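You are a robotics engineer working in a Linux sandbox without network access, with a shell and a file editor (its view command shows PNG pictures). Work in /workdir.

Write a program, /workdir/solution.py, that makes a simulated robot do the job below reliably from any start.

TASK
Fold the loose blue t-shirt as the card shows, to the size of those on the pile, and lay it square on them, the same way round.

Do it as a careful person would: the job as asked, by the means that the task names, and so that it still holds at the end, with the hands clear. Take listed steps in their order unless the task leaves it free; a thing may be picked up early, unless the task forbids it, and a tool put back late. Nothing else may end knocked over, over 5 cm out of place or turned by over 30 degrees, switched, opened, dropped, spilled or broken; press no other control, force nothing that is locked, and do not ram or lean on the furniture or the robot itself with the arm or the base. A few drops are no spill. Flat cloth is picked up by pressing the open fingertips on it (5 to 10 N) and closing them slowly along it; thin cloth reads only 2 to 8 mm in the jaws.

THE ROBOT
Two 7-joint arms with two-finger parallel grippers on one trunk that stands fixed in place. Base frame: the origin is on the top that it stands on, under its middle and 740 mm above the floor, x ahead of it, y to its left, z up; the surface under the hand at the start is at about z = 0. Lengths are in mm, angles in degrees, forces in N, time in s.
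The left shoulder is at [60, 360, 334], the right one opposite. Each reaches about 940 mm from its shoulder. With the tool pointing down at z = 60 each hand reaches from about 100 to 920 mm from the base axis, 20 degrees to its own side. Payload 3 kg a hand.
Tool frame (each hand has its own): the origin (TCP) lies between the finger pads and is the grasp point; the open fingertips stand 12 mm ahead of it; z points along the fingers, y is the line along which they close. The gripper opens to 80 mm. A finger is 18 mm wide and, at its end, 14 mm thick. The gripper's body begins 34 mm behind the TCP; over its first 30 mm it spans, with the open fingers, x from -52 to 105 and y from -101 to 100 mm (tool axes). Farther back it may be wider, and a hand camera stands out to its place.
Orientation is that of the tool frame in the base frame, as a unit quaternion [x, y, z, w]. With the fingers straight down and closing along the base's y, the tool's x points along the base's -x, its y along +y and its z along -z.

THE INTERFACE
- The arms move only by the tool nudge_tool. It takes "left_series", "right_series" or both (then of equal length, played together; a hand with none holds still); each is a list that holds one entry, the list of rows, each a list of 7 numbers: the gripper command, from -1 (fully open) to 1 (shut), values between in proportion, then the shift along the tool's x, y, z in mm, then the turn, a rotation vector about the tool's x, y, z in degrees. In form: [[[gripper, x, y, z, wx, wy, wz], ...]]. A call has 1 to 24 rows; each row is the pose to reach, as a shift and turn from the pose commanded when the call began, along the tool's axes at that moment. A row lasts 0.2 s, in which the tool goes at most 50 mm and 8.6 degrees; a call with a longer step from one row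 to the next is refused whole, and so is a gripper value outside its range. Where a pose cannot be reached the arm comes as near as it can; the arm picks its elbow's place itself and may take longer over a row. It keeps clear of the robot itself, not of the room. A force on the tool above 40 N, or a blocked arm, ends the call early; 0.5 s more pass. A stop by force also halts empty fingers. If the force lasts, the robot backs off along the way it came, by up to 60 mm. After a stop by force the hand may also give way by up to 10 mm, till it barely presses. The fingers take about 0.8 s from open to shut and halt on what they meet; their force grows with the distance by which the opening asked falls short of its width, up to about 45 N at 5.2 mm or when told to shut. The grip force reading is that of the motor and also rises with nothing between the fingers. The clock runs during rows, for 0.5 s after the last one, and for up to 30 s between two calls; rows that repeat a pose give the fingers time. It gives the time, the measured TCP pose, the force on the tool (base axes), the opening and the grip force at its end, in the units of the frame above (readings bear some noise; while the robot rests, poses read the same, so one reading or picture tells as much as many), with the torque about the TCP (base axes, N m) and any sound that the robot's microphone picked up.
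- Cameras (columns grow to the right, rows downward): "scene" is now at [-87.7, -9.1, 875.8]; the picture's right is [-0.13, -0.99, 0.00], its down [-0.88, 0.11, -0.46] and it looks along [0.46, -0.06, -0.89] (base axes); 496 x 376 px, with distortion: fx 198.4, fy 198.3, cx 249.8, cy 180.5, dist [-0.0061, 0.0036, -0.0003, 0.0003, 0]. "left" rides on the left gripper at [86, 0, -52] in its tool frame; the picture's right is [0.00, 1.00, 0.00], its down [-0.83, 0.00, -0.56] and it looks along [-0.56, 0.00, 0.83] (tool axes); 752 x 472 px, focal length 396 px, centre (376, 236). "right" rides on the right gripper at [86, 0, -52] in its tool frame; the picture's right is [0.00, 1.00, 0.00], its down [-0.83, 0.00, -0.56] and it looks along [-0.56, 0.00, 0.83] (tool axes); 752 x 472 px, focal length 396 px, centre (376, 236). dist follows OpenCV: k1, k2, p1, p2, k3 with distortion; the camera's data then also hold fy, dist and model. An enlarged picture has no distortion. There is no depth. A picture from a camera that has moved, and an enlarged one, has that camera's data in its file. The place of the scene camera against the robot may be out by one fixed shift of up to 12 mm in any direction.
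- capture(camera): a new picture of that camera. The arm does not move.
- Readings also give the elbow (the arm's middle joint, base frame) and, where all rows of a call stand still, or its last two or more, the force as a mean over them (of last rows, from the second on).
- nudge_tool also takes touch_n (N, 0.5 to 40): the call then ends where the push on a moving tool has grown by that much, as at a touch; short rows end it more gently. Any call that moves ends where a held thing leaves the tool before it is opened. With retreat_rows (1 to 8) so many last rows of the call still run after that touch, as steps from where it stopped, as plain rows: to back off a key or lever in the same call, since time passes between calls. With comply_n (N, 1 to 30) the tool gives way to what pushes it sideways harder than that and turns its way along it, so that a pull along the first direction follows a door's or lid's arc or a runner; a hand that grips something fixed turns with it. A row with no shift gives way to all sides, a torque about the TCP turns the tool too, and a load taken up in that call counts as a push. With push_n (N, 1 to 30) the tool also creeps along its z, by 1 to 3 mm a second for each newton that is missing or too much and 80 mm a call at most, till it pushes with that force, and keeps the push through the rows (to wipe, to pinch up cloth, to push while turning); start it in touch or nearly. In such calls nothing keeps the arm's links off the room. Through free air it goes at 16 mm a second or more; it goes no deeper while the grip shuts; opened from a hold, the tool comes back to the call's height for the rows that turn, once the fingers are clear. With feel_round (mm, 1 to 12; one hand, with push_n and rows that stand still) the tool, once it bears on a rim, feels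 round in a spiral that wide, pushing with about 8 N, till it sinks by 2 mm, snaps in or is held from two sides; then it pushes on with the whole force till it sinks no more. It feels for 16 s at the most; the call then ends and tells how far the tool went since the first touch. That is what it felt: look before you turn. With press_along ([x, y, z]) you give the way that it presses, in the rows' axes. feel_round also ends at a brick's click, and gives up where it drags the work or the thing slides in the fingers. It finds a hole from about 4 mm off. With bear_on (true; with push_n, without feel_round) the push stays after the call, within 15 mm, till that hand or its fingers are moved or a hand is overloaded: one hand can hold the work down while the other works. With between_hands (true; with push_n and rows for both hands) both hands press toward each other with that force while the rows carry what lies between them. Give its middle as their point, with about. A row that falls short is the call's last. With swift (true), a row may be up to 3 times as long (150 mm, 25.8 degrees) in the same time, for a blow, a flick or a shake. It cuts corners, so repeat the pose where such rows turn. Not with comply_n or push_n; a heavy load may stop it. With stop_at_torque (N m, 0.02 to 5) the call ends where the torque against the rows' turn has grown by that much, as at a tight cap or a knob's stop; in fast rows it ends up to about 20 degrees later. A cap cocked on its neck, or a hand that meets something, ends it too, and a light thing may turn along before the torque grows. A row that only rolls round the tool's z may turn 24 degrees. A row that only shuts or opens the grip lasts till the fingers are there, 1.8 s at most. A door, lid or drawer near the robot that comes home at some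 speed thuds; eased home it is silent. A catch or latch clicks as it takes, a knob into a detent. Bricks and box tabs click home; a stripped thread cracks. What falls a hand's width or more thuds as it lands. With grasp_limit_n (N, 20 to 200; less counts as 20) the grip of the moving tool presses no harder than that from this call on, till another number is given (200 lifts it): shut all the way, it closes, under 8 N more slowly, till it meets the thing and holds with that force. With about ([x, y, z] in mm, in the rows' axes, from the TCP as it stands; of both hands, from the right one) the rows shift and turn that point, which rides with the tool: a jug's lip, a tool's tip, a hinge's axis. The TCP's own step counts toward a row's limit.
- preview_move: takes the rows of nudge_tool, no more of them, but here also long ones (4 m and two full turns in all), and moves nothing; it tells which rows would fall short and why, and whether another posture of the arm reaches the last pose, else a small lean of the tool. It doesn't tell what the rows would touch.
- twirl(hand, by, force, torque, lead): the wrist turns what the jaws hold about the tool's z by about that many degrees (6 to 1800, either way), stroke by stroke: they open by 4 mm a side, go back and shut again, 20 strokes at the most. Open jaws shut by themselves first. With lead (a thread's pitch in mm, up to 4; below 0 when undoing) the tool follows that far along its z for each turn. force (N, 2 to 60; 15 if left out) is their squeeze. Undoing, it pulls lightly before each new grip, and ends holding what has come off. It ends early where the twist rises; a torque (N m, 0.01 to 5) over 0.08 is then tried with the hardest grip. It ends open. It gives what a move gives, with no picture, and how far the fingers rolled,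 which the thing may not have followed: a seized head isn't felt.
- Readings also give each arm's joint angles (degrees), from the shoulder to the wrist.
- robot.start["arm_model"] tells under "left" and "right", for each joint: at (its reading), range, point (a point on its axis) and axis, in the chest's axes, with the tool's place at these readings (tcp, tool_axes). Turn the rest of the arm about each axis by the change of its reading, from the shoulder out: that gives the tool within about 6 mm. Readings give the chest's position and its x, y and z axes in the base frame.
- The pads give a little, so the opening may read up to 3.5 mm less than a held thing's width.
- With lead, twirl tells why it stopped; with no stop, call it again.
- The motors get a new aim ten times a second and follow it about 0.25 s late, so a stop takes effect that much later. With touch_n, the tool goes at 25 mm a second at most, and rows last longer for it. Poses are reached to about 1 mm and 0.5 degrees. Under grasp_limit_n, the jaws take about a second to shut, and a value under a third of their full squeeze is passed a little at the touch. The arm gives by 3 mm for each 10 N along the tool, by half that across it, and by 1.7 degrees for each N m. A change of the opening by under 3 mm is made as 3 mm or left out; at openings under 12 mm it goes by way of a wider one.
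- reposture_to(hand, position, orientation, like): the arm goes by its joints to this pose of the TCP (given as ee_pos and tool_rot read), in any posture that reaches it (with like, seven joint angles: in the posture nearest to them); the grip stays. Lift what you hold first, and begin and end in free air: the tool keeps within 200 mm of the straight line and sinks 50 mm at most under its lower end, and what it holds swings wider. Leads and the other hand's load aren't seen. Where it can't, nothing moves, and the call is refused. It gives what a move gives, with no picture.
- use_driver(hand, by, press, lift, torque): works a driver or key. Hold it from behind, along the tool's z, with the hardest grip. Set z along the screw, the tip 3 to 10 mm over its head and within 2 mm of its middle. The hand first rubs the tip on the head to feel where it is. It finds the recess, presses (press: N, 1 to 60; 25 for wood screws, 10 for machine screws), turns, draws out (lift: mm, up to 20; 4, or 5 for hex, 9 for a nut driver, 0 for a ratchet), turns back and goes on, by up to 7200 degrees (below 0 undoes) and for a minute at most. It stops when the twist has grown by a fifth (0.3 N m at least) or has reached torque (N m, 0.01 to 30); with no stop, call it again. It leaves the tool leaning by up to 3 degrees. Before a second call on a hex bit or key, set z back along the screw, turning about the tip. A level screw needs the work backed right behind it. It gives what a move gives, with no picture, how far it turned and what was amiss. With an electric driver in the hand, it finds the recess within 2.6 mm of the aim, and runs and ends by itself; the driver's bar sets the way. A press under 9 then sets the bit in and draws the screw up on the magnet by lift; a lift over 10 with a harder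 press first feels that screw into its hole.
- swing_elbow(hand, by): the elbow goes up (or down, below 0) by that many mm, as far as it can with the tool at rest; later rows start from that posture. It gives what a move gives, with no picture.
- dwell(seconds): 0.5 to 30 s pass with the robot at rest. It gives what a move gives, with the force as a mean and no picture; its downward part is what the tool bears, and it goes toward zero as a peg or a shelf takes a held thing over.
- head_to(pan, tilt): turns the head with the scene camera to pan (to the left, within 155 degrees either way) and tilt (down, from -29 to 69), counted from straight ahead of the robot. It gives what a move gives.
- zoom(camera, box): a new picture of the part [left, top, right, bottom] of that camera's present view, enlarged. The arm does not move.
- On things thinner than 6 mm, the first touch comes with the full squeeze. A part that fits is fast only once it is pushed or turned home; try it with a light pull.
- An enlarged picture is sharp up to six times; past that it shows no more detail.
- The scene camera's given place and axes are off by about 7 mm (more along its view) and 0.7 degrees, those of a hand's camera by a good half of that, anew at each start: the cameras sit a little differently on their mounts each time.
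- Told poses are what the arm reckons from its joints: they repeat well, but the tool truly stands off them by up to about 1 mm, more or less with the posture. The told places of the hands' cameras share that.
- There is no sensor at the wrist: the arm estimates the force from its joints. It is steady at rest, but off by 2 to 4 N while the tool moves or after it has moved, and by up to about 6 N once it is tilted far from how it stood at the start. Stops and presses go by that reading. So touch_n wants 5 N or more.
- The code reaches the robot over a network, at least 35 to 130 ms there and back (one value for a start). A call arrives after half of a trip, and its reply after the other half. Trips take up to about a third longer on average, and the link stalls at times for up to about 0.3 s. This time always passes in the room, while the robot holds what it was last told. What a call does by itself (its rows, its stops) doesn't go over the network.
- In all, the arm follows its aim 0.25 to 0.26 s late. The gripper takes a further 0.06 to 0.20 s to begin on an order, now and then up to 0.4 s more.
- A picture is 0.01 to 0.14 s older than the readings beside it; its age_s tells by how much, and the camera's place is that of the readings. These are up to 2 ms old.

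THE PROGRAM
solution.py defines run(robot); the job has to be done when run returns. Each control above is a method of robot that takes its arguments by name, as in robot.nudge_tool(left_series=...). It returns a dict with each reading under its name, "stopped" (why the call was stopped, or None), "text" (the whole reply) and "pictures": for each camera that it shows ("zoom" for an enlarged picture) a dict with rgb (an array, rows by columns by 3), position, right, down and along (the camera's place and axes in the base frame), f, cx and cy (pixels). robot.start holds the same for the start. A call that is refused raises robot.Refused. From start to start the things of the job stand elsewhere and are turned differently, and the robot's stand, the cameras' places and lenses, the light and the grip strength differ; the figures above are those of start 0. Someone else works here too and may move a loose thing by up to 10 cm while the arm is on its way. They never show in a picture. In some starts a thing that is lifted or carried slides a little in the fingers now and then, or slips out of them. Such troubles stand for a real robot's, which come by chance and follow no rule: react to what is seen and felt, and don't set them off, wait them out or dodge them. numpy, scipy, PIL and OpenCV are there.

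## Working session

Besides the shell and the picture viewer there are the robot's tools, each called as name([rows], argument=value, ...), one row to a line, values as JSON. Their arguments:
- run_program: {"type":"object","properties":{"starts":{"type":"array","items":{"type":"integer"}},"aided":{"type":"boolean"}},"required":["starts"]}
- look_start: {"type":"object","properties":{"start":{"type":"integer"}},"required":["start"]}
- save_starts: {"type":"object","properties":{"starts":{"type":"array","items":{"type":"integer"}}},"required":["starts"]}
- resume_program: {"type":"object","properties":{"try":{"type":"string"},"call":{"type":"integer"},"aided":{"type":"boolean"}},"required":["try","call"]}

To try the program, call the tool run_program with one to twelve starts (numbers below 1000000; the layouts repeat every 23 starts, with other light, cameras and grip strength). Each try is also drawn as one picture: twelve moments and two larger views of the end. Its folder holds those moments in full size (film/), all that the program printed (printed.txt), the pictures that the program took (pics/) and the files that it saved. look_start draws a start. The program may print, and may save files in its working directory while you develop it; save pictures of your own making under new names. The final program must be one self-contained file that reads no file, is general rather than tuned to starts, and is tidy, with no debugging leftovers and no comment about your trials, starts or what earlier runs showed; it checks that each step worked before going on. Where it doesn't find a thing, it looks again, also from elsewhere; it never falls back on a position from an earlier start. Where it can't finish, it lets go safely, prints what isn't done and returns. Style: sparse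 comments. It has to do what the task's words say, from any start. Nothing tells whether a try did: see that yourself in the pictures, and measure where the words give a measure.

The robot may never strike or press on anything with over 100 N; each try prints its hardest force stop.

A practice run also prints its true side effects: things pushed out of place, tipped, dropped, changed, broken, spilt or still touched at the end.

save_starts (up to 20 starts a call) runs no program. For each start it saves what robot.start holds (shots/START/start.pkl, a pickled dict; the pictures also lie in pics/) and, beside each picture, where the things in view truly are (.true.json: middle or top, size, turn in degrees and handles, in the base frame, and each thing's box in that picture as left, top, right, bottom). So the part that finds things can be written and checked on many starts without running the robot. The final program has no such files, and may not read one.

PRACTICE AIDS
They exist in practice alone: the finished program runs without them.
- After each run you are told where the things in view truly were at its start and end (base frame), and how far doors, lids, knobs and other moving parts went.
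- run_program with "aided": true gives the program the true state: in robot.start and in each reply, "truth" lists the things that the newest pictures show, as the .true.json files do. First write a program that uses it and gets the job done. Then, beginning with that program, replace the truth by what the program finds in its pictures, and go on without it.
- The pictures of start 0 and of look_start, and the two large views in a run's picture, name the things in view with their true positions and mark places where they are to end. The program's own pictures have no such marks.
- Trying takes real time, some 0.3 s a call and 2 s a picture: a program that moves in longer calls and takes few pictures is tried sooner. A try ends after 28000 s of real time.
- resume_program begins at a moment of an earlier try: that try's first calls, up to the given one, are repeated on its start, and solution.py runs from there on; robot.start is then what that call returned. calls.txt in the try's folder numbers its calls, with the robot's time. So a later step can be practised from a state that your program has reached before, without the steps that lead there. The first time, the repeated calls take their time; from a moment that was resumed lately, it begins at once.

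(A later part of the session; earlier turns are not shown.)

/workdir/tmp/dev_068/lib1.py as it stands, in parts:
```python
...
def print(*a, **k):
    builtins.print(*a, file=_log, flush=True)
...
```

```bash
cd /workdir; python dev/story.py runs/072_start1047 runs/072_start1048 runs/072_start1051 runs/072_start1054; cp tmp/m.png tmp/m2.png; python dev/verify.py runs/072_start*; cmp solution.py runs/072_start1047/solution.py && echo same; grep -ihE "thud|slip|left the tool|dropp" runs/07[12]_start*/calls.txt runs/07[12]_start*/printed.txt | head
```

```text
1047 pile err [-6. -2.] -1.2 | mid [-9. -5.] rot -1.2 size [222. 258.] edges [13. 14. -7.  2.] jut 8 up 9
1048 pile err [1. 0.] -0.5 | mid [ 12. -10.] rot -0.5 size [222. 246.] edges [ -8.  12.  16. -10.] jut 6 up 10
1049 pile err [-1.  1.] -0.5 | mid [1. 0.] rot -2.8 size [217. 244.] edges [ 2. -0. -1.  4.] jut 8 up 10
1050 pile err [-1.  2.] -1.2 | mid [ 5. -1.] rot 2.5 size [213. 248.] edges [-8.  1.  8.  3.] jut 4 up 8
1051 pile err [-7.  1.] -0.6 | mid [-7. -1.] rot 4.3 size [205. 239.] edges [ 6. -2. -5.  1.] jut 4 up 9
1052 pile err [-1.  1.] -1.1 | mid [1. 2.] rot -0.0 size [218. 250.] edges [0. 1. 3. 6.] jut 6 up 10
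1053 pile err [-2.  6.] -0.7 | mid [ 4. 12.] rot -3.5 size [214. 238.] edges [ -1. -11.   3.  13.] jut 3 up 10
1054 pile err [-5.  1.] -0.3 | mid [-8.  6.] rot -2.7 size [220. 243.] edges [12. -5. -8. 10.] jut 3 up 10
1055 pile err [-3. -3.] -0.9 | mid [  6. -10.] rot 0.6 size [214. 245.] edges [-6. 10.  6. -9.] jut 3 up 9
1056 pile err [-2.  4.] -0.4 | mid [ 1. -1.] rot 0.9 size [224. 244.] edges [ 3.  2.  6. -1.] jut 7 up 10
1057 pile err [-5.  0.] -0.9 | mid [-4.  2.] rot -0.9 size [222. 248.] edges [ 8.  1. -1.  6.] jut 4 up 9
same
```

View /workdir/tmp/m.png

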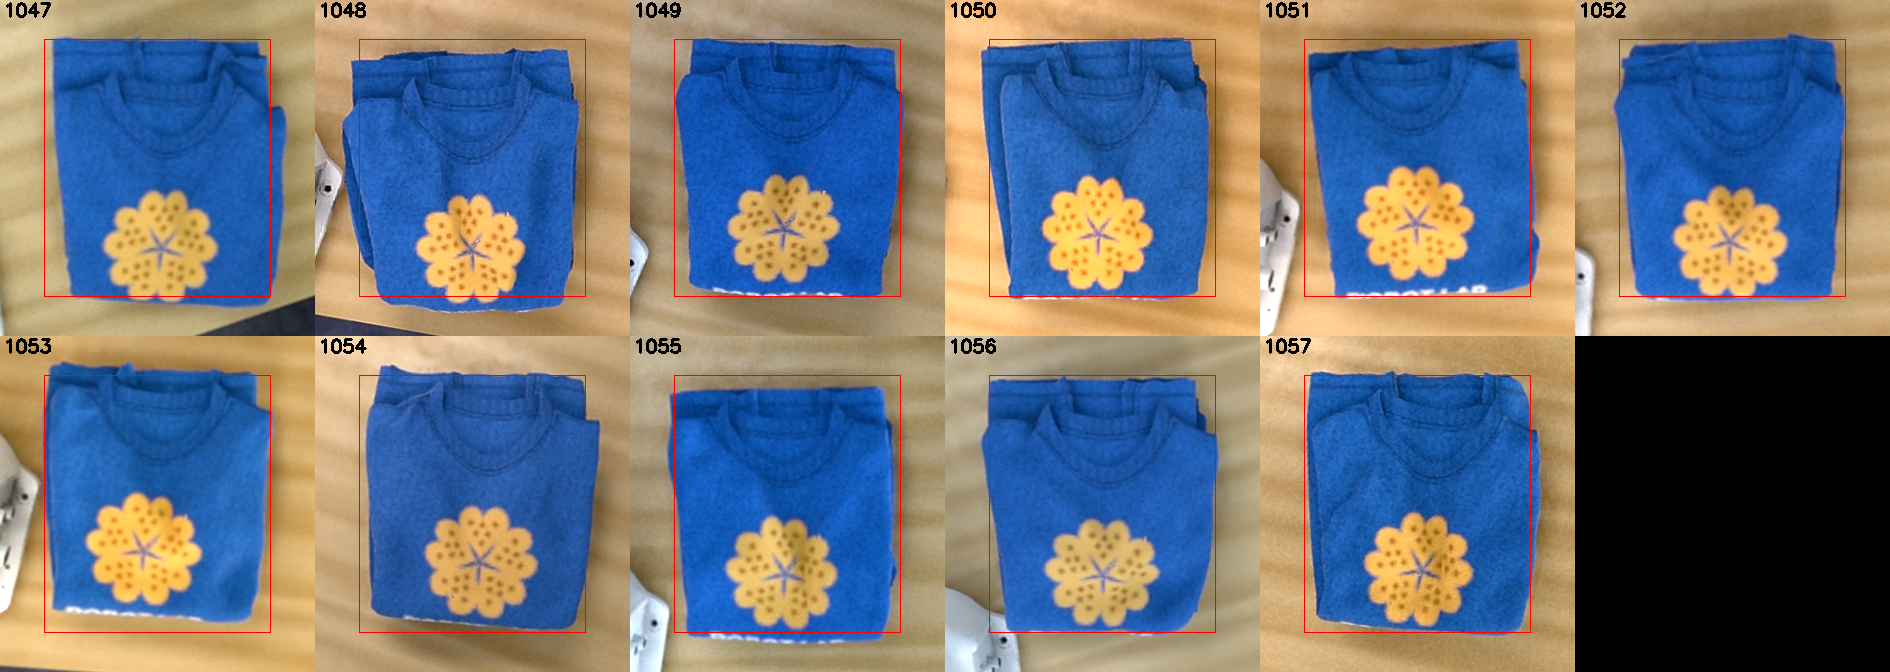

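View /workdir/tmp/m2.png

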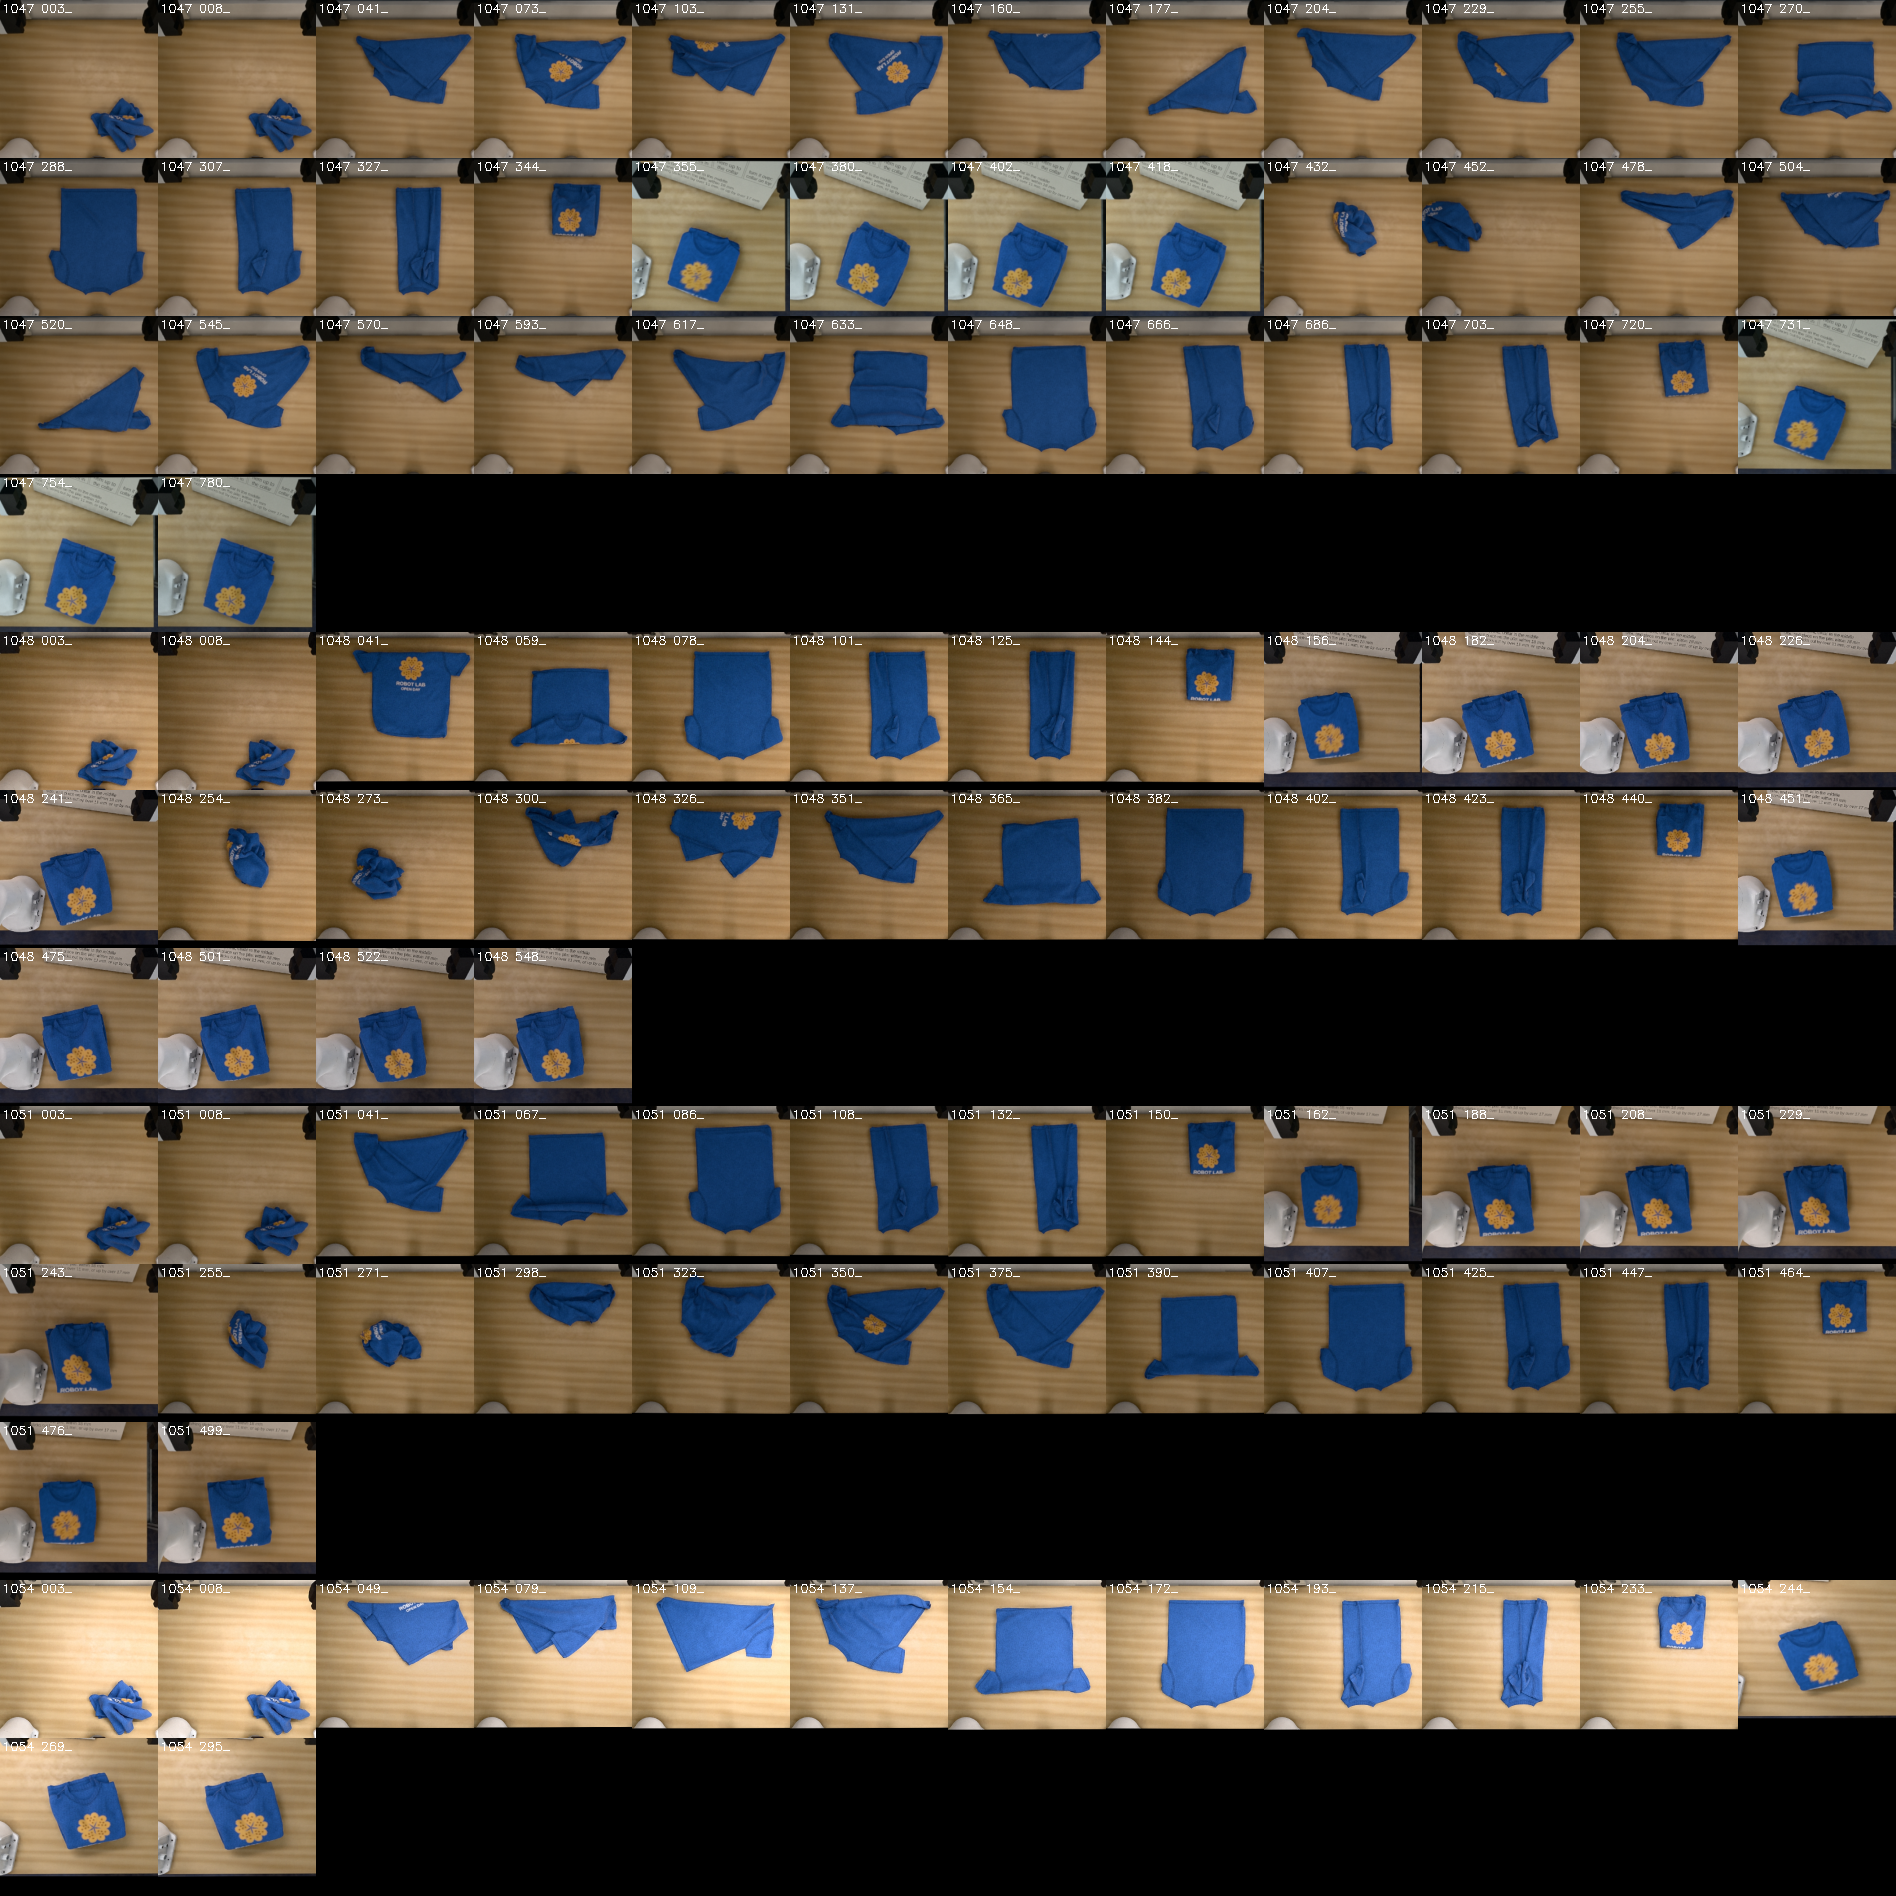

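```bash
cd /workdir && cmp solution.py tmp/solution_071.py && echo same && python -c "import ast;ast.parse(open('solution.py').read());print('parses')" && wc -l solution.py && grep -nE "open\(|pickle|truth|imwrite|\.save\(|np\.load|^import|^from" solution.py; sed -n 1,30p solution.py
```

```text
same
parses
1299 solution.py
2:import itertools
4:import numpy as np
5:import cv2
6:from scipy import ndimage as ndi
7:from scipy.optimize import least_squares
8:from scipy.spatial.transform import Rotation as Rot
"""Folds the loose t-shirt as the card shows and lays it square on the pile. Lengths are in mm, angles in degrees."""
import itertools

import numpy as np
import cv2
from scipy import ndimage as ndi
from scipy.optimize import least_squares
from scipy.spatial.transform import Rotation as Rot

HANDS = ("left", "right")
SIDE = {"left": 1, "right": -1}
FOOT = {"left": np.array([60.0, 360.0]), "right": np.array([60.0, -360.0])}
OPEN, SHUT = -1.0, 1.0
SWING = 6


def unit(v):
    return np.asarray(v, float) / max(np.linalg.norm(v), 1e-9)


def perp(u):
    return np.array([-u[1], u[0]])


def heading(v):
    return float(np.degrees(np.arctan2(v[1], v[0])))


def along(deg):
    return np.array([np.cos(np.radians(deg)), np.sin(np.radians(deg))])
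```

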